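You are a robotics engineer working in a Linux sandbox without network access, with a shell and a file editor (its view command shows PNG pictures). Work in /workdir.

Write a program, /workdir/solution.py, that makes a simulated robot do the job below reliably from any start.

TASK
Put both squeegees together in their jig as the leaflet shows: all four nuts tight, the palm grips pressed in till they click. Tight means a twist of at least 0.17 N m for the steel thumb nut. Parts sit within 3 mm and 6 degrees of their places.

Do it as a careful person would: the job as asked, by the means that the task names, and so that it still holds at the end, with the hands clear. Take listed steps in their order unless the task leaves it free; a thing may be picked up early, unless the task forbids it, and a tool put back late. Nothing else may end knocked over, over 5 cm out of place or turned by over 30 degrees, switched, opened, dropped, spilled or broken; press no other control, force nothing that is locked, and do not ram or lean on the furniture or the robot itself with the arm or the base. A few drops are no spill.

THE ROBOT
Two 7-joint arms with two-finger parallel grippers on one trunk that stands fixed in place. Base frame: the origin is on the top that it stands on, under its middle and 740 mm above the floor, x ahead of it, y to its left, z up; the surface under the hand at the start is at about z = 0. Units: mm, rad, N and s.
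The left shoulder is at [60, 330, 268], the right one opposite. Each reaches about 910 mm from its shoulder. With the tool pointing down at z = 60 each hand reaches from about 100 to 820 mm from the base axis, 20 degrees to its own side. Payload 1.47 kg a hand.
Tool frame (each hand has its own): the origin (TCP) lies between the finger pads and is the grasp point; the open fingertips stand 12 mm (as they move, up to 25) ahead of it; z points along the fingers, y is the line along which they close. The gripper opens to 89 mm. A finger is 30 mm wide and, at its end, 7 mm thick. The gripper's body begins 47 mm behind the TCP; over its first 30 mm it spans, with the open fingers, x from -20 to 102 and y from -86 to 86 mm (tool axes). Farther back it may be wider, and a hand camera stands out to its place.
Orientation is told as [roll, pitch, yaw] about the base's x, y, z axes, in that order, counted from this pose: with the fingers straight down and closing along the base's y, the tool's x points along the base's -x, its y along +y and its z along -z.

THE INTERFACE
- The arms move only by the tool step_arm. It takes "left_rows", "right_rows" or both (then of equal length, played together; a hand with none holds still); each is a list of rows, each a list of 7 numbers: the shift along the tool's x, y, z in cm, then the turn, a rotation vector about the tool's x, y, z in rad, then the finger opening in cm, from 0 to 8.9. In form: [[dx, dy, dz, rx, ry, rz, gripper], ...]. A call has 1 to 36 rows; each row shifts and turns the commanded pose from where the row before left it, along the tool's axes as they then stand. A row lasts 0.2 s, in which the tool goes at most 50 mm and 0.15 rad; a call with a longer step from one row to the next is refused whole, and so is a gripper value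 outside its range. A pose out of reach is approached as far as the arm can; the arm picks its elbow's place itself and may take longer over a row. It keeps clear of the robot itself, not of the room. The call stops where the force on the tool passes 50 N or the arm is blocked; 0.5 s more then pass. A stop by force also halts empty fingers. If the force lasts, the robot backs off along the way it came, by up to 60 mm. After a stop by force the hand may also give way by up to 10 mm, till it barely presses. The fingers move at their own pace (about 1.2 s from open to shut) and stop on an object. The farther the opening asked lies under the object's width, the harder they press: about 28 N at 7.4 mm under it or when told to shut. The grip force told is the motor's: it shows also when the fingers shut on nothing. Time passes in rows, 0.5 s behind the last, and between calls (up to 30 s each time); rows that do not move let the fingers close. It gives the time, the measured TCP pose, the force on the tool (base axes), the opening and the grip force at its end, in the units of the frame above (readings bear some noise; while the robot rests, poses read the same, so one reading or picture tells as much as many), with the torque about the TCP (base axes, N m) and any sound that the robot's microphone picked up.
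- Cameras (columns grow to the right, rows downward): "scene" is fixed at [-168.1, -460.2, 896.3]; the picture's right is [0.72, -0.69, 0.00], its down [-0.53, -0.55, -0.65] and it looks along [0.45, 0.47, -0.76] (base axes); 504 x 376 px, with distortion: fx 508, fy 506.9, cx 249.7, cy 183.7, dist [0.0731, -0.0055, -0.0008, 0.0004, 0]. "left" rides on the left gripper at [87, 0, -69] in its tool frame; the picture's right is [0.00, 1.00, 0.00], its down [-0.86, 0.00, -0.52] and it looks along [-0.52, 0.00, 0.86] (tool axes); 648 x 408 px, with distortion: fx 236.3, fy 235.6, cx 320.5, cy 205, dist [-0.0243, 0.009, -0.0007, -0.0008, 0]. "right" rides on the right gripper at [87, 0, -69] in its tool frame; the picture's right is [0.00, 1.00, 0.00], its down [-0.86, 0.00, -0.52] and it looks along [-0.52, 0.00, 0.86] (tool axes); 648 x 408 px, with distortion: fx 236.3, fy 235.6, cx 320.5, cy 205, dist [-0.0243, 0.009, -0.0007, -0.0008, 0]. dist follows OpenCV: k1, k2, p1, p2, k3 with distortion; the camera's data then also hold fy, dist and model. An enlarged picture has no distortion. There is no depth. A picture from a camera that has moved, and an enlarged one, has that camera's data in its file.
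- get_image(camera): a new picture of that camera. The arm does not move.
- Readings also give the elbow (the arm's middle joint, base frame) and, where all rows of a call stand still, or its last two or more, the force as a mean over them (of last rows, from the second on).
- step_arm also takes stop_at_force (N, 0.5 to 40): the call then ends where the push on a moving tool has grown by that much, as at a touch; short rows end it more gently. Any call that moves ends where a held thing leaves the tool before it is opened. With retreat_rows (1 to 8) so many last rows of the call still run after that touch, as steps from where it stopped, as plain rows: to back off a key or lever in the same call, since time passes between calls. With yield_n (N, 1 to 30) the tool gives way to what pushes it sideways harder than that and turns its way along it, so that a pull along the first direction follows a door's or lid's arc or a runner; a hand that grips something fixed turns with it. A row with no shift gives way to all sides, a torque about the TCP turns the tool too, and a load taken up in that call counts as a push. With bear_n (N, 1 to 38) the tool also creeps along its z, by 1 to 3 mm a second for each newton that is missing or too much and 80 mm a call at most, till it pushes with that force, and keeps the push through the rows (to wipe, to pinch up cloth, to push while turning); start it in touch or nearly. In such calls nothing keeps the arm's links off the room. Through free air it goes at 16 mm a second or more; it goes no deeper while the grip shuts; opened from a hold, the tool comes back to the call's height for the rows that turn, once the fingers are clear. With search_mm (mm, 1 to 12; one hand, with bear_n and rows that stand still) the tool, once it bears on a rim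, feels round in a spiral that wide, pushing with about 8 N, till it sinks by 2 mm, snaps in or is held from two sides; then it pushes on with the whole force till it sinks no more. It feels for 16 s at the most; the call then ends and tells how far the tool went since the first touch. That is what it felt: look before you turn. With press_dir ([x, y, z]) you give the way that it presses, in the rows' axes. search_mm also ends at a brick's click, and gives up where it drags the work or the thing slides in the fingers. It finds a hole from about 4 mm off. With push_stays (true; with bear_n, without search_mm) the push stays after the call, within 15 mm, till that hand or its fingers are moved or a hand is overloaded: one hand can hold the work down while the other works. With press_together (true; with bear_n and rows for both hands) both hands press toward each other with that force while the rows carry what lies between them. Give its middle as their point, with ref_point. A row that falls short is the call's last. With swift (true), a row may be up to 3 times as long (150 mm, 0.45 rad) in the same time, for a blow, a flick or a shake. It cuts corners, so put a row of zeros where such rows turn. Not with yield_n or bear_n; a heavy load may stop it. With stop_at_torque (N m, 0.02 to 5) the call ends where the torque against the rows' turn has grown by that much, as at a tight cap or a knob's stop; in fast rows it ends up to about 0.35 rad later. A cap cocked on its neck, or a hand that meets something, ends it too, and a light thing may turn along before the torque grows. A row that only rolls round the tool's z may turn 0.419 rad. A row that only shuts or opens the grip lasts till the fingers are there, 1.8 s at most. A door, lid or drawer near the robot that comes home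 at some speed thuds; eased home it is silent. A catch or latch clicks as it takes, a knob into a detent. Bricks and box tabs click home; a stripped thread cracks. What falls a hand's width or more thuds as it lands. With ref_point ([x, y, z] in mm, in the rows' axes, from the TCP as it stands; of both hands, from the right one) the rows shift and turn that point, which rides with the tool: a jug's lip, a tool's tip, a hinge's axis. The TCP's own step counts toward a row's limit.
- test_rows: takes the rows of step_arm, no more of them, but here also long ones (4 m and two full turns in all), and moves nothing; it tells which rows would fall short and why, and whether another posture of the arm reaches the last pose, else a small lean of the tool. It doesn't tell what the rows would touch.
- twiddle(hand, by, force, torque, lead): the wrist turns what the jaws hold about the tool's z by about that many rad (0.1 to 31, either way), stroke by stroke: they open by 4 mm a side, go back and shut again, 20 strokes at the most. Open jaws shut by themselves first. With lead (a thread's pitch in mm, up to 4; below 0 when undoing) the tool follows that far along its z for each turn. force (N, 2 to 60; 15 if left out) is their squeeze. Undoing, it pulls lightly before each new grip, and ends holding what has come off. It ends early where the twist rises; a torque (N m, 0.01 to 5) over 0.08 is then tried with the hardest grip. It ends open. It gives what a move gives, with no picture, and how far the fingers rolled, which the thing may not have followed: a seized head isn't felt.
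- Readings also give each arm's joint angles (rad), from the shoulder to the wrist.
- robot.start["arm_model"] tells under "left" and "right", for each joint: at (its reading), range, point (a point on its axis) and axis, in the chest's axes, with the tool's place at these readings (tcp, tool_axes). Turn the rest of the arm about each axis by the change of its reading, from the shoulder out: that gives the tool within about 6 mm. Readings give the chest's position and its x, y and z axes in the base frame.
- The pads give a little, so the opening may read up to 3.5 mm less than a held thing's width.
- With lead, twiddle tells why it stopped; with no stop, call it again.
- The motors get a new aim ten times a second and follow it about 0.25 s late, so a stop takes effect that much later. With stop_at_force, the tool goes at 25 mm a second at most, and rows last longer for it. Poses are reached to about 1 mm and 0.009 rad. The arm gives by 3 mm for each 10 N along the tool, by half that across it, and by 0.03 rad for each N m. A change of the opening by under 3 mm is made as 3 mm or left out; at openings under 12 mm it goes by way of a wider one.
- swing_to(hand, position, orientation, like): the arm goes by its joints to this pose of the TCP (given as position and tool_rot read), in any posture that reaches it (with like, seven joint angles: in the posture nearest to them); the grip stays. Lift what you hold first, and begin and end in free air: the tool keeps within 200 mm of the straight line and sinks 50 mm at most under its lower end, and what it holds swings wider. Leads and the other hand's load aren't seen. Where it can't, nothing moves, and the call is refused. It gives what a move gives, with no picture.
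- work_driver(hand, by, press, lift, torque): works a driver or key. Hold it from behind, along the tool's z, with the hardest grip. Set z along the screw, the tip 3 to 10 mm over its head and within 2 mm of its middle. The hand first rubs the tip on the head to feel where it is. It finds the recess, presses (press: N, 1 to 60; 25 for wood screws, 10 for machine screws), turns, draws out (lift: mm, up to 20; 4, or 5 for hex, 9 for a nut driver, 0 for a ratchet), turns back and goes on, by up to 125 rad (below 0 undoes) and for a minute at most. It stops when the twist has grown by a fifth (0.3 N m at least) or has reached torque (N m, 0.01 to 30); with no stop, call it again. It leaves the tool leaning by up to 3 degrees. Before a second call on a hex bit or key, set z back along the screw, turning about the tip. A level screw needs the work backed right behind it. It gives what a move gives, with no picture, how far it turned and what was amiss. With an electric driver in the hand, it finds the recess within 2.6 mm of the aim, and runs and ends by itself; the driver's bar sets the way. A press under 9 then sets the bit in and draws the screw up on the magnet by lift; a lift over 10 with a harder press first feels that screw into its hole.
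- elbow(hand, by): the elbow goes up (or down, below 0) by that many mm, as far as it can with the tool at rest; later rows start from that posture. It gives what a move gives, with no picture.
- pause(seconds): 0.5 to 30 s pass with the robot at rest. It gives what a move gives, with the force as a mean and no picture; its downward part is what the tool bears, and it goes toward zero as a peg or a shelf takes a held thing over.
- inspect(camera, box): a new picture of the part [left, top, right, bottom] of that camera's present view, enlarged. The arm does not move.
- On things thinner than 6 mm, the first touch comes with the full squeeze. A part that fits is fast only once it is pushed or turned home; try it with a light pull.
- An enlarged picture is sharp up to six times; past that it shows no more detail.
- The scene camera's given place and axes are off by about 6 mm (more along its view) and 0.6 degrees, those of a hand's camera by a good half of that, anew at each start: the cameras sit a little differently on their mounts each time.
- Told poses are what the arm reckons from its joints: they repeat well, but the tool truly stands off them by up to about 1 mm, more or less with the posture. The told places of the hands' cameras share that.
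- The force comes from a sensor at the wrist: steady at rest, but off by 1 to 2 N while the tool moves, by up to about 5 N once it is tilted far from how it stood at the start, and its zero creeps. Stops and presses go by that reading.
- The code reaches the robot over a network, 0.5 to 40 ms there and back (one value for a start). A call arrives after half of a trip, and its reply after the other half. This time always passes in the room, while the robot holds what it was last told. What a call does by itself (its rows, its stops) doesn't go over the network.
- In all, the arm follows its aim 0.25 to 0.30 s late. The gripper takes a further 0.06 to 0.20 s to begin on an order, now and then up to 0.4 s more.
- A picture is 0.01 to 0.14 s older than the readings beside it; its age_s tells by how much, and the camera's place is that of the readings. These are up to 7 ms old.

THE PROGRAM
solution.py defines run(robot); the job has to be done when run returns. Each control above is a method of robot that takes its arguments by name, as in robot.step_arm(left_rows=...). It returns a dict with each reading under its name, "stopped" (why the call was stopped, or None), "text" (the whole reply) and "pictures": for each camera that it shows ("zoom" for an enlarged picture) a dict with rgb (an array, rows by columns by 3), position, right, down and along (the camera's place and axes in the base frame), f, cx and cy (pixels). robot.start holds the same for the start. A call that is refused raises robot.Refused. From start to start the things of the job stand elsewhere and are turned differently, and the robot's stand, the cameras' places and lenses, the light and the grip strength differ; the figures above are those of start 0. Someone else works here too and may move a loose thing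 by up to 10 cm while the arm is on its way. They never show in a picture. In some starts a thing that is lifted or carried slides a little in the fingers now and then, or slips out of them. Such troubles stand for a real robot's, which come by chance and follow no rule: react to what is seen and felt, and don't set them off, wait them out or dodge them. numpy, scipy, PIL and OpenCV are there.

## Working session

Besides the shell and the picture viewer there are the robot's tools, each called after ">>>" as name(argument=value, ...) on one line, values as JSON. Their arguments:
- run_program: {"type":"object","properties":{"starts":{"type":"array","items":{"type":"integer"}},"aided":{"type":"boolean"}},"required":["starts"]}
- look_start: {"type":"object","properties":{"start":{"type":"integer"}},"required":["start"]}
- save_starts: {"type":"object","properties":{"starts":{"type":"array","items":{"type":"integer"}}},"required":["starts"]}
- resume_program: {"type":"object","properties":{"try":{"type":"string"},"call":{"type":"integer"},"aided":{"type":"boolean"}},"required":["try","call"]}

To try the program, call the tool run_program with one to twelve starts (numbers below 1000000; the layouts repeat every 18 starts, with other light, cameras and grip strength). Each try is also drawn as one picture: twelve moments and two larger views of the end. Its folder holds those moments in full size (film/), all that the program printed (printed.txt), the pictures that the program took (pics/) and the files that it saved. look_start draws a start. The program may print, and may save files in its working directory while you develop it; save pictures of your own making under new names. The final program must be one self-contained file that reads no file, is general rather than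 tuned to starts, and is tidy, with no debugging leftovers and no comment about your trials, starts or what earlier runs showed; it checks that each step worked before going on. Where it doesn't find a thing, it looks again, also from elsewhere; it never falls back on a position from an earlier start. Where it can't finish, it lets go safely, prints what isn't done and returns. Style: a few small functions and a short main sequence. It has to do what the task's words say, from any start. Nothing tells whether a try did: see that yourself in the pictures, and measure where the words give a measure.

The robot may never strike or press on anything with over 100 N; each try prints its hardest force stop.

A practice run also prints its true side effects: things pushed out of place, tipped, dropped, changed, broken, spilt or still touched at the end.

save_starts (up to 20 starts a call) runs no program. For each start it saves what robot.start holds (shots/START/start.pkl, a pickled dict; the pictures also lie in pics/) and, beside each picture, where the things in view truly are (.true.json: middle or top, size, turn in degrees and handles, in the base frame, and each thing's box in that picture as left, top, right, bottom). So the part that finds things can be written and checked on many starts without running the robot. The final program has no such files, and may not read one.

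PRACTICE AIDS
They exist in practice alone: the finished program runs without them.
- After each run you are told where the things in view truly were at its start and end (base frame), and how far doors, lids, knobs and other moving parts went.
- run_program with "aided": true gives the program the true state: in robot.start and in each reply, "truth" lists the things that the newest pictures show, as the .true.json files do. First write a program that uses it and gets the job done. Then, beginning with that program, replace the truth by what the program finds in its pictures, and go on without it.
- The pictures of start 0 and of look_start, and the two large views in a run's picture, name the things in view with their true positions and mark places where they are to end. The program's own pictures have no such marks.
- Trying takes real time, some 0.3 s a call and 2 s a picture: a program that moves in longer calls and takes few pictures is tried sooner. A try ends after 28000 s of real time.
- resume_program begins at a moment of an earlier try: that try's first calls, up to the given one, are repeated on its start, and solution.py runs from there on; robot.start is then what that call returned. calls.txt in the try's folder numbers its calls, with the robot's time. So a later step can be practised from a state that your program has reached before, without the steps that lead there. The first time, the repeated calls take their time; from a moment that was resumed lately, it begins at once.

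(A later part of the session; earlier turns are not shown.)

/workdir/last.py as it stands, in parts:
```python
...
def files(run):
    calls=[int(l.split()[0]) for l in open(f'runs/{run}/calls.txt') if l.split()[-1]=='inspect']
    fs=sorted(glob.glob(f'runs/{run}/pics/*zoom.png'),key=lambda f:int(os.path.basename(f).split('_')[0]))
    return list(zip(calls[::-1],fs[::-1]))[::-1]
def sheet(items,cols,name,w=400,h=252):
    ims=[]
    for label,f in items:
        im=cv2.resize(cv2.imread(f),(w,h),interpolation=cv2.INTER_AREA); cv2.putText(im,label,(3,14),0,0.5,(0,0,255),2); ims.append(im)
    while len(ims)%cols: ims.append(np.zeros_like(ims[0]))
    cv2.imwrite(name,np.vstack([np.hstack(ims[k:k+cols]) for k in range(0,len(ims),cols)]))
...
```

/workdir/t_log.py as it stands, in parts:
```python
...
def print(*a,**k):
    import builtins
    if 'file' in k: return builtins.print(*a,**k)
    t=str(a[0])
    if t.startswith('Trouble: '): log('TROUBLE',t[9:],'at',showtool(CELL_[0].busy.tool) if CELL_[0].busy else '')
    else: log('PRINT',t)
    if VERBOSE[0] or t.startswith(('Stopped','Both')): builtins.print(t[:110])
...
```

```bash
cd /workdir; cat last.py; cat mk.sh
```

```text
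import glob,os,sys,cv2,numpy as np
def files(run):
    calls=[int(l.split()[0]) for l in open(f'runs/{run}/calls.txt') if l.split()[-1]=='inspect']
    fs=sorted(glob.glob(f'runs/{run}/pics/*zoom.png'),key=lambda f:int(os.path.basename(f).split('_')[0]))
    return list(zip(calls[::-1],fs[::-1]))[::-1]
def sheet(items,cols,name,w=400,h=252):
    ims=[]
    for label,f in items:
        im=cv2.resize(cv2.imread(f),(w,h),interpolation=cv2.INTER_AREA); cv2.putText(im,label,(3,14),0,0.5,(0,0,255),2); ims.append(im)
    while len(ims)%cols: ims.append(np.zeros_like(ims[0]))
    cv2.imwrite(name,np.vstack([np.hstack(ims[k:k+cols]) for k in range(0,len(ims),cols)]))
if __name__=='__main__':
    runs=sorted(d[5:] for d in glob.glob(f'runs/{sys.argv[1]}_*'))
    sheet([(r,files(r)[-2][1]) for r in runs],3,'v/m1.png',460,290)
#!/bin/sh
cd /workdir && cat src/a_geom.py src/b_vision.py src/b_models.py src/b_search.py src/c_arm.py src/d_cell.py src/e_plan.py src/f_main.py "$@" > solution.py && python -c "import solution"
```

```bash
cd /workdir && python - <<'E'
from last import *
f=files('036_start915')
print(len(f))
sheet([(str(c),p) for c,p in f[-16:]],4,'v/m1.png',400,252)
E
cat src/f_main.py
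```

```text
139


# ---------------------------------------------------------------- moving parts

TIGHT = 0.26    # N m, with a margin over what is asked
TRIES = 12      # for each part


class Seat:
    """Where a part belongs, in the frame of the thing that takes it. It first meets that thing at entry
    (mm above its place), and is surely caught by it below caught. finish makes it fast."""

    def __init__(self, kind, base, at, entry, caught, finish=None):
        self.kind, self.base, self.at = kind, base, at
        self.entry, self.caught, self.finish = entry, caught, finish
        self.part, self.done = None, False
        self.jammed = False     # whether its part is to be taken out again, not pressed once more

    def frame(self):
        return self.base.frame @ pose(self.at)

    def has(self, thing, height, slant):
        """Whether the thing lies in this seat, no higher than height above its place and no more aslant."""
        off = min((pose_change(self.frame(), frame) for frame in equals(self.kind, thing.frame)),
                  key=lambda change: abs(change[5]))
        askew = self.kind is not NUT and abs(off[5]) > 0.07
        return np.linalg.norm(off[:2]) < 2.7 and -3 < off[2] < height and slant_of(thing.frame) < slant and not askew


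def approach(cell, thing, move):
    """Brings the open fingers over the thing and takes a last look at where it lies. Returns the grasp."""
    arm, kind = move.arm, thing.kind
    cell.go(arm, arm.above(move.pick.tool, 45))
    arm.grip(move.opening)
    view = arm.view(thing.corners(12))
    frame, score = fit(kind.shape, move.pick.frame, [view], 4, lying_play(0.3, 0.002), cell.solids())
    if score < 0.5:
        raise Trouble(f"the {kind.name} is no longer where it was")
    thing.frame = pose(frame[:3, 3], move.pick.frame[:3, :3]) if kind is NUT and stands(frame) else frame
    return thing.frame @ move.hold.tool


def pick(cell, arm, thing, hold, grasp):
    """Takes hold of the thing and lifts it."""
    kind = thing.kind
    cell.bad_grasps.append(grasp)
    arm.home_in(arm.above(grasp, 40))
    if arm.lower_to(grasp[2, 3], 3, arm.way_up(grasp)):
        if arm.tool[2, 3] > grasp[2, 3] + min(5.5, kind.size[2] / 3):
            raise Trouble(f"something is in the way of the fingers at the {kind.name}")
        arm.move(shifted(arm.aim, UP * 1.2))
    arm.hold = hold
    arm.grip(0)
    if not arm.holds():
        arm.grip(max(arm.width, hold.width) + 7)
        raise Trouble(f"the fingers missed the {kind.name}")
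    cell.bad_grasps.pop()
    arm.load = Thing(kind, inv(arm.tool) @ thing.frame)
    arm.rise()


def set_down(cell, arm, thing, frame):
    """Puts the load down gently at this pose."""
    put = frame @ inv(arm.load.frame)
    cell.go(arm, shifted(put, UP * 25))
    arm.lower_to(put[2, 3] - 20)
    arm.let_go(thing)
    arm.rise()


def sight_seat(cell, arm, seat, turn):
    """Looks past the load at its seat, from beside it, and corrects where both are thought to be."""
    base, views = seat.base, []
    over = arm.raised(seat.frame() @ turn @ inv(arm.load.frame))
    for side in (-55, 55, -25, 25, 0):
        if len(views) < 2 and cell.visit(arm, arm.raised(over @ pose([-25, side, 0]))):
            views.append(arm.view(np.vstack([base.corners(5), carry(arm.tool, arm.load.corners(8))])))
    if not cell.correct(base, views):
        raise Trouble(f"the {base.kind.name} is not where it was")


def insert(cell, arm, thing, seat, goal):
    """Lowers the load into its seat till that has caught it, and lets go. What does not go into
    a shallow seat is at last left on its rim, where it lies level for a new grasp."""
    turn, load = inv(seat.frame()) @ goal, arm.load
    for twist, enough in ((0, seat.caught), (0.008, seat.caught), (-0.008, seat.caught + 5 * (seat.entry < 6))):
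        put = lambda: seat.frame() @ turn @ flat([0, 0, 0], twist) @ inv(load.frame)
        sight_seat(cell, arm, seat, turn)
        cell.go(arm, shifted(put(), UP * (seat.entry + 20)))
        arm.view(carry(arm.tool, load.corners(8)))
        arm.home_in(shifted(put(), UP * (seat.entry + 8)))
        arm.lower_to(put()[2, 3] - 3)
        if seat.kind is NUT or arm.tool[2, 3] > put()[2, 3] + seat.caught - 1:
            arm.press(10, arm.still(5), search_mm=4)
        if arm.tool[2, 3] < put()[2, 3] + enough:
            arm.move(shifted(arm.aim, UP * 0.5))
            return arm.let_go(thing)
        arm.rise()
    raise Trouble(f"the {seat.kind.name} does not go into its place")


def push(cell, arm, seat, point, force):
    """Bears on a point of the part's top with shut fingers. Returns how high the part then is over its place."""
    arm.rise()
    arm.grip(0)
    tool = tool_pose(carry(seat.frame(), [*point, seat.kind.size[2] + tip_reach(0)]), arm.yaw())
    cell.go(arm, shifted(tool, UP * (seat.entry + 12)))
    if arm.lower_to(tool[2, 3] - 3):
        arm.press(force, arm.still(10))
    height = arm.tool[2, 3] - tool[2, 3]
    arm.rise()
    return height


def push_down(cell, arm, seat):
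    """Pushes a rubber or a strip down its studs."""
    return any(abs(push(cell, arm, seat, (x, STUD_Y - seat.at[1]), 10)) < 2.5 for x in (0, -18, 18))


def press_till_click(cell, arm, seat):
    """Presses a palm grip in, till it is down and has clicked."""
    return any(abs(push(cell, arm, seat, (x, 0), 38)) < 5 and cell.heard_click() for x in (0, -12, 12))


def tighten(cell, arm, seat):
    """Screws the nut down, with the hand upright over the stud, till the twist has twice risen to TIGHT."""
    nut = at_height(seat.part.frame, max(seat.part.frame[2, 3], seat.frame()[2, 3] + 1))
    arm.home_in(pads_at(nut[:3, 3] + UP * NUT.hold[1], NUT.hold[2], arm.yaw(), 0))
    stops = 0
    for _ in range(9):
        stopped = arm.twist(3 if stops else 31, TIGHT)
        stops = stops + 1 if "rose to the torque" in stopped else 0
        if stops == 2 or "hold nothing" in stopped:
            break
    return stops == 2


def seen_in_place(cell, seat):
    """Whether the pictures show the seat's part in its place. If so, they tell just where it lies."""
    kind, place = seat.kind, seat.frame()
    views = cell.look(Thing(kind, place), 12)
    frame, score = fit(kind.shape, place, views, 4, lying_play(3, 0.03), cell.solids()) if views else (place, 0)
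    seen = Thing(kind, levelled(kind, frame), score)
    if score < 0.5 or not seat.has(seen, 2.7, 0.04):
        return False
    seat.part = Thing(kind, laid_flat(seen.frame, place[2, 3]), score)
    return True


def hover(cell, thing):
    """Brings open fingers over a part that lies in its seat already."""
    tools = [tool_pose(thing.middle() + UP * 55, heading(thing.frame) + turn) for turn in (0, np.pi)]
    for arm, tool in sorted(itertools.product(cell.arms, tools), key=lambda way: way[0].effort(way[1])):
        if cell.visit(arm, tool):
            return arm.grip(thing.kind.hold[2] + FINGER_ROOM)
    raise Trouble(f"no arm reaches the {thing.kind.name}")


def slide_free(cell, thing):
    """Slides a thing that the fingers don't get round into the open."""
    for slide in slides(cell, thing)[:40]:
        _, arm, tool, shift, on_top = slide
        if cell.visit(arm, shifted(tool, UP * 30), [tool, shifted(tool, shift)]):
            cell.slid.append((thing.middle(), slide))
            arm.grip(0)
            if arm.lower_to(tool[2, 3] - 10 * on_top) == on_top:
                arm.sweep(shift + 4 * unit(shift), on_top)
                thing.frame = shifted(thing.frame, (arm.tool - tool)[:3, 3] * [0.7, 0.7, 0])
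            thing.score = LEFT_THERE
            return arm.rise()
    raise Trouble(f"no arm can take the {thing.kind.name} to its place")


def fetch(cell, thing, move):
    """Moves the thing into a seat, or to where it can be grasped better. Returns the seat, if any."""
    arm, grasp = move.arm, approach(cell, thing, move)
    pick(cell, arm, thing, move.hold, grasp)
    put = next((put for put in move.puts if cell.way(arm, put.tool)), None)
    if put is None:
        cell.bad_grasps.append(grasp)
        raise Trouble(f"the {arm.side} arm finds no way with the {thing.kind.name}")
    if put.seat:
        insert(cell, arm, thing, put.seat, put.frame)
    else:
        set_down(cell, arm, thing, put.frame)
    return put.seat


def seat_of(cell, thing, seats):
    """The seat that has caught the thing already, or None."""
    for seat in seats:
        if np.linalg.norm((thing.frame - seat.frame())[:2, 3]) < 10:
            cell.correct(seat.base, cell.look(seat.base, 5), [thing.solid()])
            return seat if seat.has(thing, seat.caught + 0.5, 0.2) else None
    return None


def make_fast(cell, thing, seat):
    """Pushes, screws or presses home the thing that the seat has caught, and checks it."""
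    arm, seat.part = cell.busy, thing
    seat.jammed = not (seat.kind.small or seat.jammed)
    fast = seat.finish is None or seat.finish(cell, arm, seat)
    arm.rise()
    seat.done = fast and (seat.kind is PALM_GRIP or seen_in_place(cell, seat))
    if not seat.done:
        raise Trouble(f"the {seat.kind.name} is not fast in its place")
    cell.assembly.append(seat.part)
    cell.filled.append(seat)


def bring(cell, thing, seats):
    """Takes the thing a step further: into a seat, where it is made fast, or to a handier place."""
    seat = seat_of(cell, thing, seats)
    stays = seat and (not seat.jammed or seat.has(thing, 2.7, 0.04))
    move = None if stays else plan(cell, thing, seats)
    if move:
        seat = fetch(cell, thing, move)
    elif seat:
        hover(cell, thing)
    else:
        slide_free(cell, thing)
    if seat:
        make_fast(cell, thing, seat)


def tried(step, *arguments):
    """Takes the step, and tells whether it worked out."""
    try:
        step(*arguments)
    except Trouble as trouble:
        print(f"Trouble: {trouble}")
        return False
    return True


def recover(cell, thing, seats):
    """After a mishap: puts the thing back if it is still held, or else notes where it left the hand.
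    If a seat didn't take it, the jig may have moved."""
    arm, kind = cell.busy, thing.kind
    held = arm.load and arm.holds()
    if held and tried(arm.rise):
        tried(set_down, cell, arm, thing, thing.frame)
    if arm.load:
        if arm.holds():
            tried(arm.lower_to, 0, 3)
        arm.let_go(thing)
        frames = [laid_flat(thing.frame, z) for z in range(8, 60, 3)]
        thing.frame = min(frames, key=lambda frame: sunk(Thing(kind, frame), cell.solids()))
    arm.rise()
    if held or any(seat.part is thing for seat in seats):
        cell.follow_jig()


def fill(cell, *seats):
    """Puts a part into each of these seats, which are all of one kind."""
    kind, tries, places = seats[0].kind, 0, []
    while seats:
        if tries == TRIES:
            raise Trouble(f"the {kind.name} could not be fitted")
        thing = cell.find(kind, places + [seat.frame() for seat in seats])
        if not tried(bring, cell, thing, seats):
            tried(recover, cell, thing, seats)
        if any(seat.done for seat in seats):
            seats, tries, places = [seat for seat in seats if not seat.done], 0, []
            continue
        tries, places = tries + 1, [thing.frame]
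        if tries % 4 == 0 and thing.score != LEFT_THERE:
            cell.guesses = []
        else:
            cell.guesses.append(Thing(kind, thing.frame, max(thing.score, HANDLED)))


# ---------------------------------------------------------------- the job

def assemble(cell):
    cell.get_ready()
    jig = Thing(JIG, laid_flat(cell.find(JIG).frame, 0))
    cell.assembly.append(jig)
    pockets = {size: Seat(HOLDERS[size], jig, (0, POCKET_Y[size], JIG_TOP), 5, 3.5) for size in ("long", "short")}
    for pocket in pockets.values():
        fill(cell, pocket)
    holders = {size: pocket.part for size, pocket in pockets.items()}
    for size, holder in holders.items():
        fill(cell, Seat(RUBBERS[size], holder, (0, STUD_Y - 9, LIP), 27, 22, push_down))
    for size, holder in holders.items():
        fill(cell, Seat(STRIPS[size], holder, (0, STUD_Y, LIP + 9), 18, 13, push_down))
    fill(cell, *[Seat(NUT, holder, (x, STUD_Y, LIP + 17), 10, 8.7, tighten)
                 for size, holder in holders.items() for x in stud_xs(LENGTHS[size])])
    cell.heard_click()
    fill(cell, *[Seat(PALM_GRIP, holder, (0, SOCKET_Y, BLOCK), 4, 3.3, press_till_click)
                 for holder in holders.values()])


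def not_done(cell):
    """The parts that are not in their places yet."""
    wanted = [*HOLDERS.values(), *RUBBERS.values(), *STRIPS.values(), *[NUT] * 4, *[PALM_GRIP] * 2]
    for part in cell.assembly[1:]:
        wanted.remove(part.kind)
    return ", ".join(kind.name for kind in wanted)


def run(robot):
    cell = Cell(robot)
    try:
        assemble(cell)
        print("Both squeegees are put together.")
    except Trouble as trouble:
        print(f"Stopped, since {trouble}. Not fitted: {not_done(cell)}.")
    tried(cell.use, None)
```

View /workdir/v/m1.png

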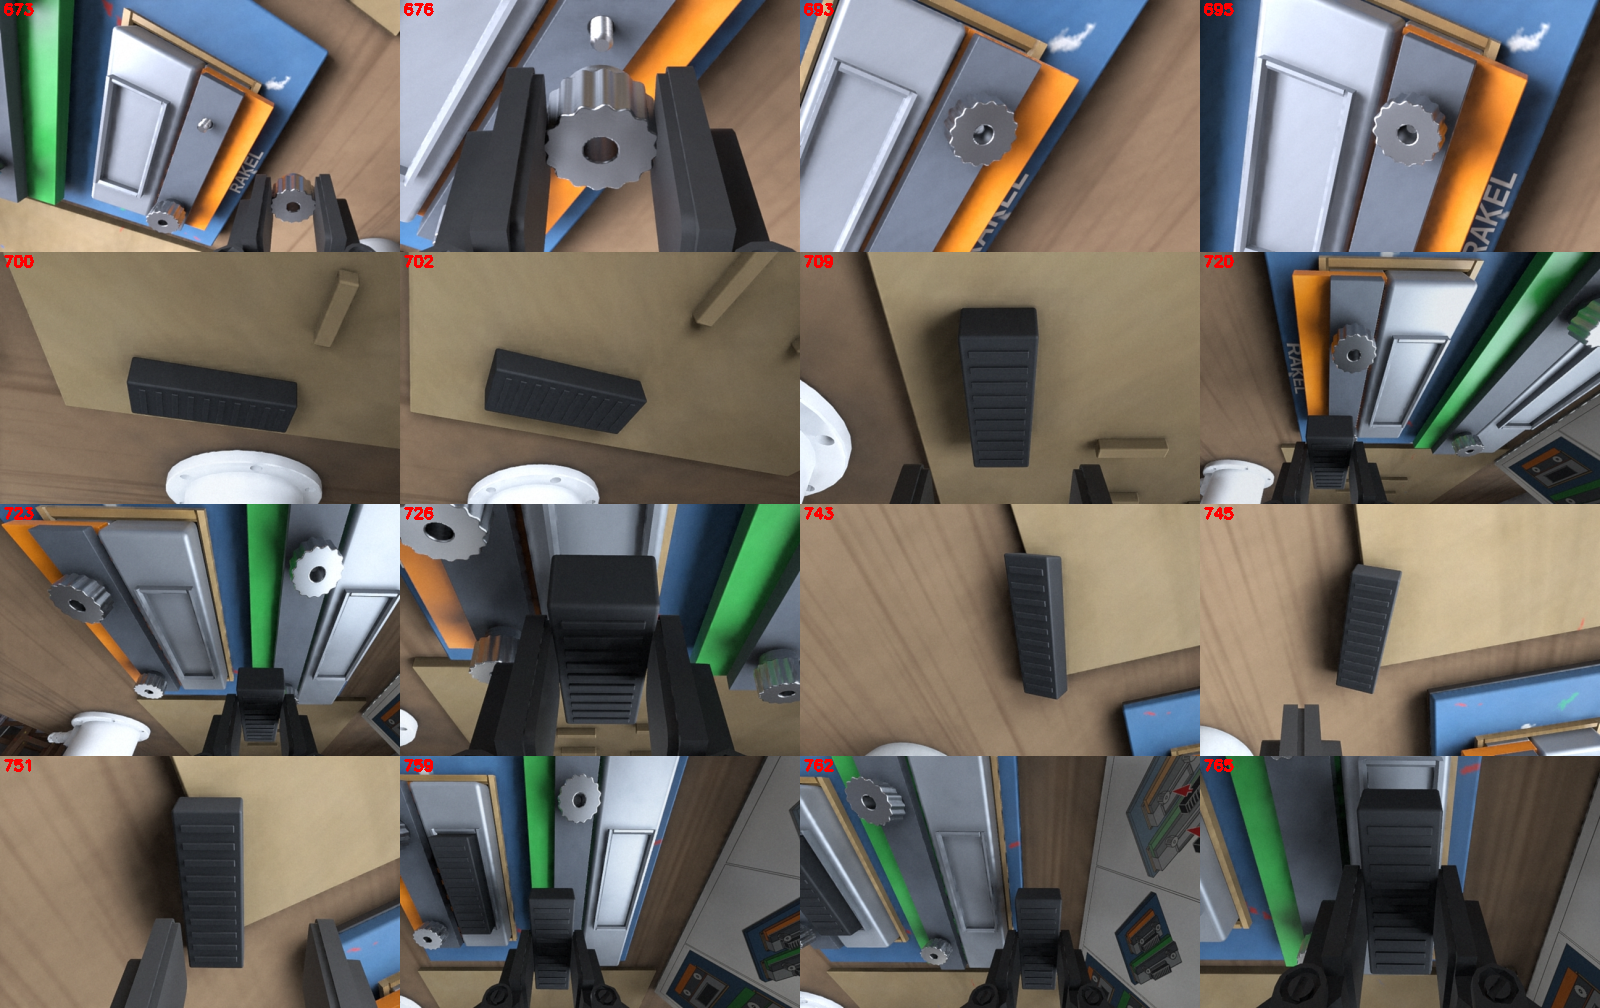

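```bash
cd /workdir && cat runs/036_start908/printed.txt; sed -n 225,400p runs/036_start908/calls.txt | cut -c1-150 | awk '{printf "%s | ", $0} NR%4==0{print ""}'; cat hv.py; cat t_log.py
```

```text
Trouble: the green rubber is not fast in its place
Trouble: the green rubber is no longer where it was
Trouble: the green rubber is not fast in its place
Trouble: the green rubber is not fast in its place
Trouble: the green rubber is not fast in its place
Trouble: the green rubber is not fast in its place
Trouble: the green rubber is not fast in its place
Trouble: the green rubber is not fast in its place
Trouble: the green rubber slipped out of the fingers
Trouble: the short clamp strip slipped out of the fingers
Trouble: something is in the way of the fingers at the short clamp strip
Trouble: something is in the way of the fingers at the short clamp strip
Both squeegees are put together.
225 378.9 s step_arm | 226 380.5 s step_arm | 227 380.5 s test_rows | 228 380.5 s test_rows | 
229 386.9 s step_arm | 230 388.0 s elbow | 231 388.1 s inspect | 232 388.2 s test_rows | 
233 390.4 s step_arm | 234 391.4 s elbow | 235 391.4 s inspect | 236 391.8 s test_rows | 
237 393.8 s step_arm | 238 394.7 s elbow | 239 394.7 s inspect | 240 396.1 s step_arm | 
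241 397.5 s step_arm | 242 398.9 s step_arm | 243 400.2 s step_arm | 244 403.6 s step_arm | 
245 404.9 s step_arm | 246 405.9 s step_arm | 247 407.3 s step_arm | 248 408.8 s step_arm | 
249 408.9 s test_rows | 250 410.6 s step_arm | 251 411.5 s elbow | 252 416.3 s step_arm | 
253 418.9 s step_arm | 254 420.4 s step_arm | 255 420.4 s test_rows | 256 422.0 s step_arm | 
257 422.0 s test_rows | 258 424.4 s step_arm | 259 425.4 s elbow | 260 425.4 s inspect | 
261 427.2 s step_arm | 262 427.2 s inspect | 263 427.5 s test_rows | 264 429.8 s step_arm | 
265 429.9 s inspect | 266 431.6 s step_arm | 267 431.7 s inspect | 268 437.2 s test_rows | 
269 439.6 s step_arm | 270 440.9 s elbow | 271 440.9 s inspect | 272 442.7 s step_arm | 
273 442.7 s inspect | 274 468.7 s test_rows | 275 470.7 s step_arm | 276 471.8 s elbow | 
277 471.8 s inspect | 278 473.6 s step_arm | 279 473.6 s inspect | 280 474.4 s test_rows | 
281 474.4 s test_rows | 282 474.4 s test_rows | 283 476.8 s step_arm | 284 477.6 s elbow | 
285 479.6 s step_arm | 286 479.6 s inspect | 287 479.8 s test_rows | 288 482.1 s step_arm | 
289 483.2 s elbow | 290 483.2 s inspect | 291 485.0 s step_arm | 292 485.0 s inspect | 
293 511.5 s test_rows | 294 513.5 s step_arm | 295 514.5 s elbow | 296 514.6 s inspect | 
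297 516.3 s step_arm | 298 516.4 s inspect | 299 517.0 s test_rows | 300 521.8 s step_arm | 
301 521.8 s test_rows | 302 527.2 s step_arm | 303 528.3 s step_arm | 304 529.7 s step_arm | 
305 531.5 s step_arm | 306 531.5 s test_rows | 307 533.2 s step_arm | 308 538.4 s step_arm | 
309 541.0 s step_arm | 310 542.5 s step_arm | 311 542.6 s test_rows | 312 544.1 s step_arm | 
313 544.1 s test_rows | 314 546.5 s step_arm | 315 546.5 s inspect | 316 548.3 s step_arm | 
317 548.3 s inspect | 318 548.6 s test_rows | 319 551.4 s step_arm | 320 551.4 s inspect | 
321 553.1 s step_arm | 322 553.1 s inspect | 323 559.1 s test_rows | 324 561.5 s step_arm | 
325 561.5 s inspect | 326 563.3 s step_arm | 327 563.3 s inspect | 328 587.4 s test_rows | 
329 589.4 s step_arm | 330 589.4 s inspect | 331 591.2 s step_arm | 332 591.2 s inspect | 
333 591.8 s test_rows | 334 594.1 s step_arm | 335 595.7 s step_arm | 336 597.1 s step_arm | 
337 598.6 s step_arm | 338 598.6 s test_rows | 339 600.4 s step_arm | 340 605.3 s step_arm | 
341 607.8 s step_arm | 342 609.4 s step_arm | 343 609.4 s test_rows | 344 611.0 s step_arm | 
345 611.0 s test_rows | 346 613.4 s step_arm | 347 613.4 s inspect | 348 615.2 s step_arm | 
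349 615.2 s inspect | 350 615.4 s test_rows | 351 618.2 s step_arm | 352 618.2 s inspect | 
353 620.0 s step_arm | 354 620.0 s inspect | 355 625.8 s test_rows | 356 631.2 s step_arm | 
357 631.2 s inspect | 358 631.2 s test_rows | 359 633.6 s step_arm | 360 635.2 s elbow | 
361 635.2 s inspect | 362 635.3 s test_rows | 363 639.2 s step_arm | 364 639.2 s inspect | 
365 639.3 s test_rows | 366 641.6 s step_arm | 367 641.7 s inspect | 368 641.7 s test_rows | 
369 645.7 s step_arm | 370 645.7 s test_rows | 371 647.9 s step_arm | 372 647.9 s inspect | 
373 647.9 s test_rows | 374 650.3 s step_arm | 375 650.3 s inspect | 376 650.3 s test_rows | 
377 654.3 s step_arm | 378 654.3 s inspect | 379 654.4 s test_rows | 380 656.7 s step_arm | 
381 657.7 s elbow | 382 657.7 s inspect | 383 670.5 s test_rows | 384 674.1 s step_arm | 
385 675.3 s elbow | 386 675.3 s inspect | 387 677.1 s step_arm | 388 677.1 s inspect | 
389 680.6 s test_rows | 390 682.5 s step_arm | 391 683.6 s elbow | 392 683.6 s inspect | 
393 685.4 s step_arm | 394 685.4 s inspect | 395 686.0 s test_rows | 396 690.8 s step_arm | 
397 690.8 s test_rows | 398 696.2 s step_arm | 399 697.5 s elbow | 400 699.2 s step_arm | 
from dev import *
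import json,os,re
ALL=KINDS+[LEAFLET]
def zooms(run):
    calls=[int(l.split()[0]) for l in open(f'runs/{run}/calls.txt') if l.split()[-1]=='inspect']
    files=sorted(glob.glob(f'runs/{run}/pics/*zoom.json'),key=lambda f:int(os.path.basename(f).split('_')[0]))
    return dict(zip(calls[::-1],files[::-1]))
def state(run,call):
    fs=sorted(glob.glob(f'runs/{run}/state*.pkl')); f=([f for f in fs if int(f[-8:-4])<=call] or fs)[-1]
    return pickle.load(open(f,'rb'))
_c={}
def info(run):
    if run not in _c: _c[run]=zooms(run),pickle.load(open(f'runs/{run}/views.pkl','rb'))
    return _c[run]
def view_at(run,c):
    Z,V=info(run); p=json.load(open(Z[c])); p['rgb']=cv2.imread(Z[c][:-4]+'png')[:,:,::-1].copy(); a=V[c]
    v=View(p,a['tool']@a['mount'],[(finger_shape(a['width']),a['tool'])]); v.side=a['side']; v.call=c; v.tool=a['tool']
    if a['load']: v.load=Thing(ALL[a['load'][0]],a['tool']@a['load'][1]); v.screens.append(v.load.solid())
    return v
def views_at(run,call,n=2,after=0):
    return [view_at(run,c) for c in sorted(c for c in info(run)[1] if after<c<=call)[-n:]]
def things(rows): return [Thing(ALL[k],f,s) for k,f,s in rows]
def loglines(run,word): return [(int(l[1:].split()[0]),l.rstrip()) for l in open(f'runs/{run}/log.txt') if word in l]
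def survey_views(run,k):
    L=[c for c,_ in loglines(run,'] survey')]; vs=views_at(run,L[k],8)
    return [v for v in vs if v.tool[2,3]>300 and v.rgb.shape[1]>0]
def bgr(v): return v.rgb[:,:,::-1].copy()

import pickle, time, traceback
np.set_printoptions(precision=1,suppress=True,linewidth=200)
LOG=[None]; SPY=[None]; CELL_=[None]; SEATS=[]; RESUME=None; SAVE_ALL=False
def log(*a):
    if LOG[0] is None: LOG[0]=open('log.txt','w')
    print(f'[{SPY[0].n} {SPY[0].t:.0f}s]',*a,file=LOG[0],flush=True)
def show(T):
    l,y=lean_and_yaw(T[:3,:3]); return f"{T[:3,3]} y{np.degrees(y):.1f}"+(f" lean{np.degrees(l[:2])}" if np.abs(l).max()>0.003 else '')+(' INV' if T[2,2]<-0.9 else '')
def showtool(T): return show(T@pose(axes=FINGERS_DOWN))
def delta(T): return f"{T[:3,3]}r{np.degrees(turn_of(T))}"
def overlay(view,items):
    im=view.rgb[:,:,::-1].copy()
    for shape,frame in items:
        p,t,w=shape.seen_from(carry(inv(frame),view.camera[:3,3])); p=carry(frame,p)
        ok=np.ones(len(p),bool) if any(s is shape for s,_ in view.screens) else view.shows(p)
        for u,v in view.project(p[ok]): cv2.circle(im,(int(u*16),int(v*16)),12,(0,0,255),-1,cv2.LINE_AA,4)
    return im
def save(views,items,name):
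    if views: cv2.imwrite(f'o{SPY[0].n:04d}_{name.replace(" ","_")}.jpg',np.hstack([overlay(v,items)[:400,:640] for v in views[:2]]))
class Spy:
    def __init__(s,robot): s.r=robot; s.start=robot.start; s.Refused=robot.Refused; s.truth=[]; s.n=0; s.t=0; s.counts=defaultdict(int); s.real=defaultdict(float)
    def __getattr__(s,name):
        def call(**k):
            s.n+=1; s.counts[name]+=1; t0=time.time(); r=getattr(s.r,name)(**k); s.real[name]+=time.time()-t0; s.t=r.get('t',s.t); s.last=r
            if r.get('pictures'): s.truth=r.get('truth',[])
            extra=' / '.join(l[:170] for l in r['text'].split('\n') if not l.startswith(('left_','right_','chest','t:','truth')) and 'joints allow' not in l)
            if name=='elbow': log('     ~ elbow',k,r[k['hand']+'_joint angles'][:4],r[k['hand']+'_elbow'])
            elif name=='twiddle' or 'bear_n' in k or (r.get('stopped') and 'stop_at_force' not in k) or 'heard' in r['text'] or 'short' in r['text'] and name=='step_arm':
                log('     ~',name,{a:b for a,b in k.items() if 'rows' not in a and a not in('press_dir','hand','lead','torque')},'|',extra.replace('; the commanded pose is now the measured one','').replace('tool went since the first touch','went').replace('it sank and bears again, or is held from two sides','SANK').replace('the twist at the wrist rose to the torque asked for','TORQUE'))
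            return r
        return call
def truth(thing):
    w=thing.kind.name.split(); T=[t for t in SPY[0].truth if all(x in t['name'] for x in w)]
    if not T: return ''
    t=min(T,key=lambda t:np.linalg.norm(thing.middle()-t['centre']))
    return f"| true d{thing.middle()-t['centre']} y{t['yaw']} tilt{t['tilt']}"
def patch(owner,name):
    def deco(f):
        old=getattr(owner,name) if owner else globals()[name]; new=lambda *a,**k:f(old,*a,**k)
        setattr(owner,name,new) if owner else globals().__setitem__(name,new)
    return deco
LOOKS=[[]]; VIEWS={}
@patch(Arm,'view')
def _(old,arm,*a):
    v=old(arm,*a); LOOKS[0]=LOOKS[0][-1:]+[v]
    VIEWS[SPY[0].n]=dict(side=arm.side,tool=arm.tool,mount=arm.mount,width=arm.width,load=arm.load and (ALL.index(arm.load.kind),arm.load.frame)); pickle.dump(VIEWS,open('views.pkl','wb')); return v
@patch(None,'calibrate')
def _(old,shape,frame,views,doubt):
    e,f,s=old(shape,frame,views,doubt); log('calib',len(views),delta(e),show(f),round(s,2)); return e,f,s
@patch(Cell,'survey')
def _(old,cell):
    old(cell); log('survey',[show(l.frame) for l in cell.leaflet],'; '.join(f"{k.name[:8]} "+' '.join(f"{g.score:.2f}" for g in cell.likeliest(k)[:5 if k is NUT else 3 if k is PALM_GRIP else 2]) for k in KINDS))
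@patch(Cell,'examine')
def _(old,cell,guess,others,fallen):
    t=old(cell,guess,others,fallen)
    log('examine',guess.kind.name,guess.middle().round(),round(guess.score,2),cell.busy.side,'->',t and f"{show(t.frame)} sc {t.score:.2f} {truth(t)}")
    if t is None or SAVE_ALL or guess.score>1.5: save(LOOKS[0],[(t or guess).solid()],'examine')
    return t
@patch(None,'plan')
def _(old,cell,thing,seats):
    n=SPY[0].n; m=old(cell,thing,seats)
    if m is None: log(' plan None calls',SPY[0].n-n); return m
    log(' plan',m.arm.side,f'open {m.opening:.0f}'+' ROUGH'*m.hold.rough,f'cost {m.hold.cost:.1f}+{m.pick.cost:.1f}+{m.puts[0].cost:.1f}','from',showtool(m.pick.tool),'to',showtool(m.puts[0].tool),'seat' if m.puts[0].seat else 'ASIDE','calls',SPY[0].n-n); return m
@patch(None,'approach')
def _(old,cell,thing,move):
    try: g=old(cell,thing,move)
    except Trouble: save(LOOKS[0][-1:],[thing.solid()],'pick'); log('  last look',round(LASTFIT[0],2)); raise
    log('  last look',delta(inv(move.pick.frame)@thing.frame),'sc',round(LASTFIT[0],2)); return g
@patch(None,'pick')
def _(old,cell,arm,thing,hold,grasp):
    old(cell,arm,thing,hold,grasp); log('  picked: w',arm.width,'hold off',delta(arm.load.frame@inv(thing.frame)@grasp))
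@patch(Arm,'watch_load')
def _(old,arm,view):
    f=arm.load.frame; old(arm,view); d=pose_change(f,arm.load.frame); odd=np.abs(d[:3]).max()>1.5 or np.abs(d[3:]).max()>0.015 or arm.load.score<0.55
    if odd or np.abs(d[:3]).max()>0.45: log('   in hand',d[:3],np.degrees(d[3:]),round(arm.load.score,2),'SLID' if odd else '')
    if odd or SAVE_ALL: save([view],[(arm.load.kind.shape,arm.tool@arm.load.frame)],'held')
@patch(None,'sight_seat')
def _(old,cell,arm,seat,turn):
    f=seat.base.frame; CUR[0]=(seat,turn)
    try: old(cell,arm,seat,turn)
    except Trouble: log('  sight failed',round(LASTFIT[0],2)); save(LOOKS[0],[seat.base.solid()],'sight'); raise
    log('  sight',delta(inv(f)@seat.base.frame),'sc',round(LASTFIT[0],2),'load sc',round(arm.load.score,2))
    if SAVE_ALL: save(LOOKS[0],[seat.base.solid()],'sight')
@patch(None,'seat_of')
def _(old,cell,thing,seats):
    f=[s.base.frame for s in seats]; r=old(cell,thing,seats)
    for s,g in zip(seats,f):
        if s.base.frame is not g: log('  base corrected',delta(inv(g)@s.base.frame),'part',delta(inv(s.frame())@thing.frame),r is s)
    return r
LASTFIT=[0,None]; CUR=[None]
@patch(None,'fit')
def _(old,*a,**k):
    r=old(*a,**k); LASTFIT[:]=r[::-1]; return r
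def rel(arm):
    if arm.load and CUR[0] and CUR[0][0].kind is arm.load.kind: return 'part vs seat '+delta(inv(CUR[0][0].frame()@CUR[0][1])@arm.tool@arm.load.frame)
    return f'z {arm.tool[2,3]:.1f}'
@patch(Arm,'lower_to')
def _(old,arm,height,*a,**k):
    t=old(arm,height,*a,**k)
    if t or arm.load: log('   lowered',t,f'over goal {arm.tool[2,3]-height:.1f}',rel(arm))
    return t
@patch(Arm,'press')
def _(old,arm,*a,**k):
    z=arm.tool[:3,3]; t=old(arm,*a,**k); log('   pressed',f'by {arm.tool[:3,3]-z}',rel(arm)); return t
@patch(Arm,'sweep')
def _(old,arm,shift,bearing):
    z=arm.tool[:3,3]; old(arm,shift,bearing); log('   swept',showtool(arm.tool),'top' if bearing else 'behind',shift,'went',arm.tool[:3,3]-z)
@patch(Arm,'twist')
def _(old,arm,*a,**k):
    p=arm.tool[:3,3]; t=old(arm,*a,**k); log('   twisted',arm.tool[:3,3]-p,arm.tool[:3,3]); return t
@patch(None,'push')
def _(old,cell,arm,seat,point,force):
    ok=old(cell,arm,seat,point,force); log('   push',round(ok,1),'clicks',[a.clicked for a in cell.arms]); return ok
@patch(None,'seen_in_place')
def _(old,cell,seat):
    ok=old(cell,seat); p=Thing(seat.kind,LASTFIT[1],LASTFIT[0]); log('  check',ok,delta(inv(seat.frame())@p.frame),f'sc {p.score:.2f}',truth(p))
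    if not ok or SAVE_ALL: save(LOOKS[0],[p.solid()],'check')
    return ok
def print(*a,**k):
    import builtins
    if 'file' in k: return builtins.print(*a,**k)
    t=str(a[0])
    if t.startswith('Trouble: '): log('TROUBLE',t[9:],'at',showtool(CELL_[0].busy.tool) if CELL_[0].busy else '')
    else: log('PRINT',t)
    if VERBOSE[0] or t.startswith(('Stopped','Both')): builtins.print(t[:110])
VERBOSE=[False]
ALL=KINDS+[LEAFLET]
pack=lambda things:[(ALL.index(t.kind),t.frame,t.score) for t in things]
unpack=lambda rows:[Thing(ALL[k],f,s) for k,f,s in rows]
@patch(Cell,'find')
def _(old,cell,kind,places=()):
    if RESUME and kind is JIG and cell.assembly: return cell.assembly.pop(0)
    pickle.dump(dict(guesses=pack(cell.guesses),leaflet=pack(cell.leaflet),assembly=pack(cell.assembly),surveys=cell.surveys,busy=cell.arms.index(cell.busy),clearings=cell.clearings,
        arms=[{k:getattr(a,k) for k in('aim','opening','mount')} for a in cell.arms],done=[s.done and cell.assembly.index(s.part) for s in SEATS]),open(f'state{SPY[0].n:04d}.pkl','wb'))
    log('FIND',kind.name); return old(cell,kind,places)
@patch(Seat,'__init__')
def _(old,seat,*a,**k):
    old(seat,*a,**k); SEATS.append(seat)
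    if RESUME and len(SEATS)<=len(STATE['done']) and STATE['done'][len(SEATS)-1]: seat.part=STATE['things'][STATE['done'][len(SEATS)-1]]; seat.done=True; CELL_[0].filled.append(seat)
    if RESUME and len(SEATS)==1: CELL_[0].assembly=list(STATE['things'])
@patch(None,'fill')
def _(old,cell,*seats):
    if not all(s.done for s in seats): old(cell,*[s for s in seats if not s.done])
@patch(Cell,'follow_jig')
def _(old,cell):
    f=cell.assembly[0].frame; old(cell); log('  follow jig',delta(inv(f)@cell.assembly[0].frame))
@patch(Cell,'get_ready')
def _(old,cell):
    CELL_[0]=cell
    if not RESUME: return old(cell)
    STATE['things']=unpack(STATE['assembly']); cell.assembly=list(STATE['things']); cell.guesses=unpack([(k,f,HANDLED if s==0.99 else s) for k,f,s in STATE['guesses']]); cell.leaflet=unpack(STATE['leaflet']); cell.surveys=STATE['surveys']; cell.busy=cell.arms[STATE['busy']]; c=STATE['clearings']; cell.clearings=c if np.shape(c[0])==(4,4) else [flat((a+b)/2,np.arctan2(*(b-a)[1::-1])) for a,b in zip(c[::2],c[1::2])]
    for a,d in zip(cell.arms,STATE['arms']): a.__dict__.update(d)
STATE={}
@patch(None,'run')
def _(old,robot):
    t0=time.time(); spy=SPY[0]=Spy(robot)
    if RESUME:
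        folder=f'/workdir/runs/{RESUME[0]}'; STATE.update(pickle.load(open(f'{folder}/state{RESUME[1]:04d}.pkl','rb'))); spy.n=RESUME[1]
        spy.start={**pickle.load(open(f'{folder}/first.pkl','rb')),**{k:v for k,v in robot.start.items() if k not in('pictures','truth')}}
    pickle.dump(dict(spy.start),open('first.pkl','wb'))
    try: old(spy)
    finally: log('END',dict(spy.counts),{k:round(v) for k,v in spy.real.items()},f'real {time.time()-t0:.0f}s cpu {time.process_time():.0f}')
```

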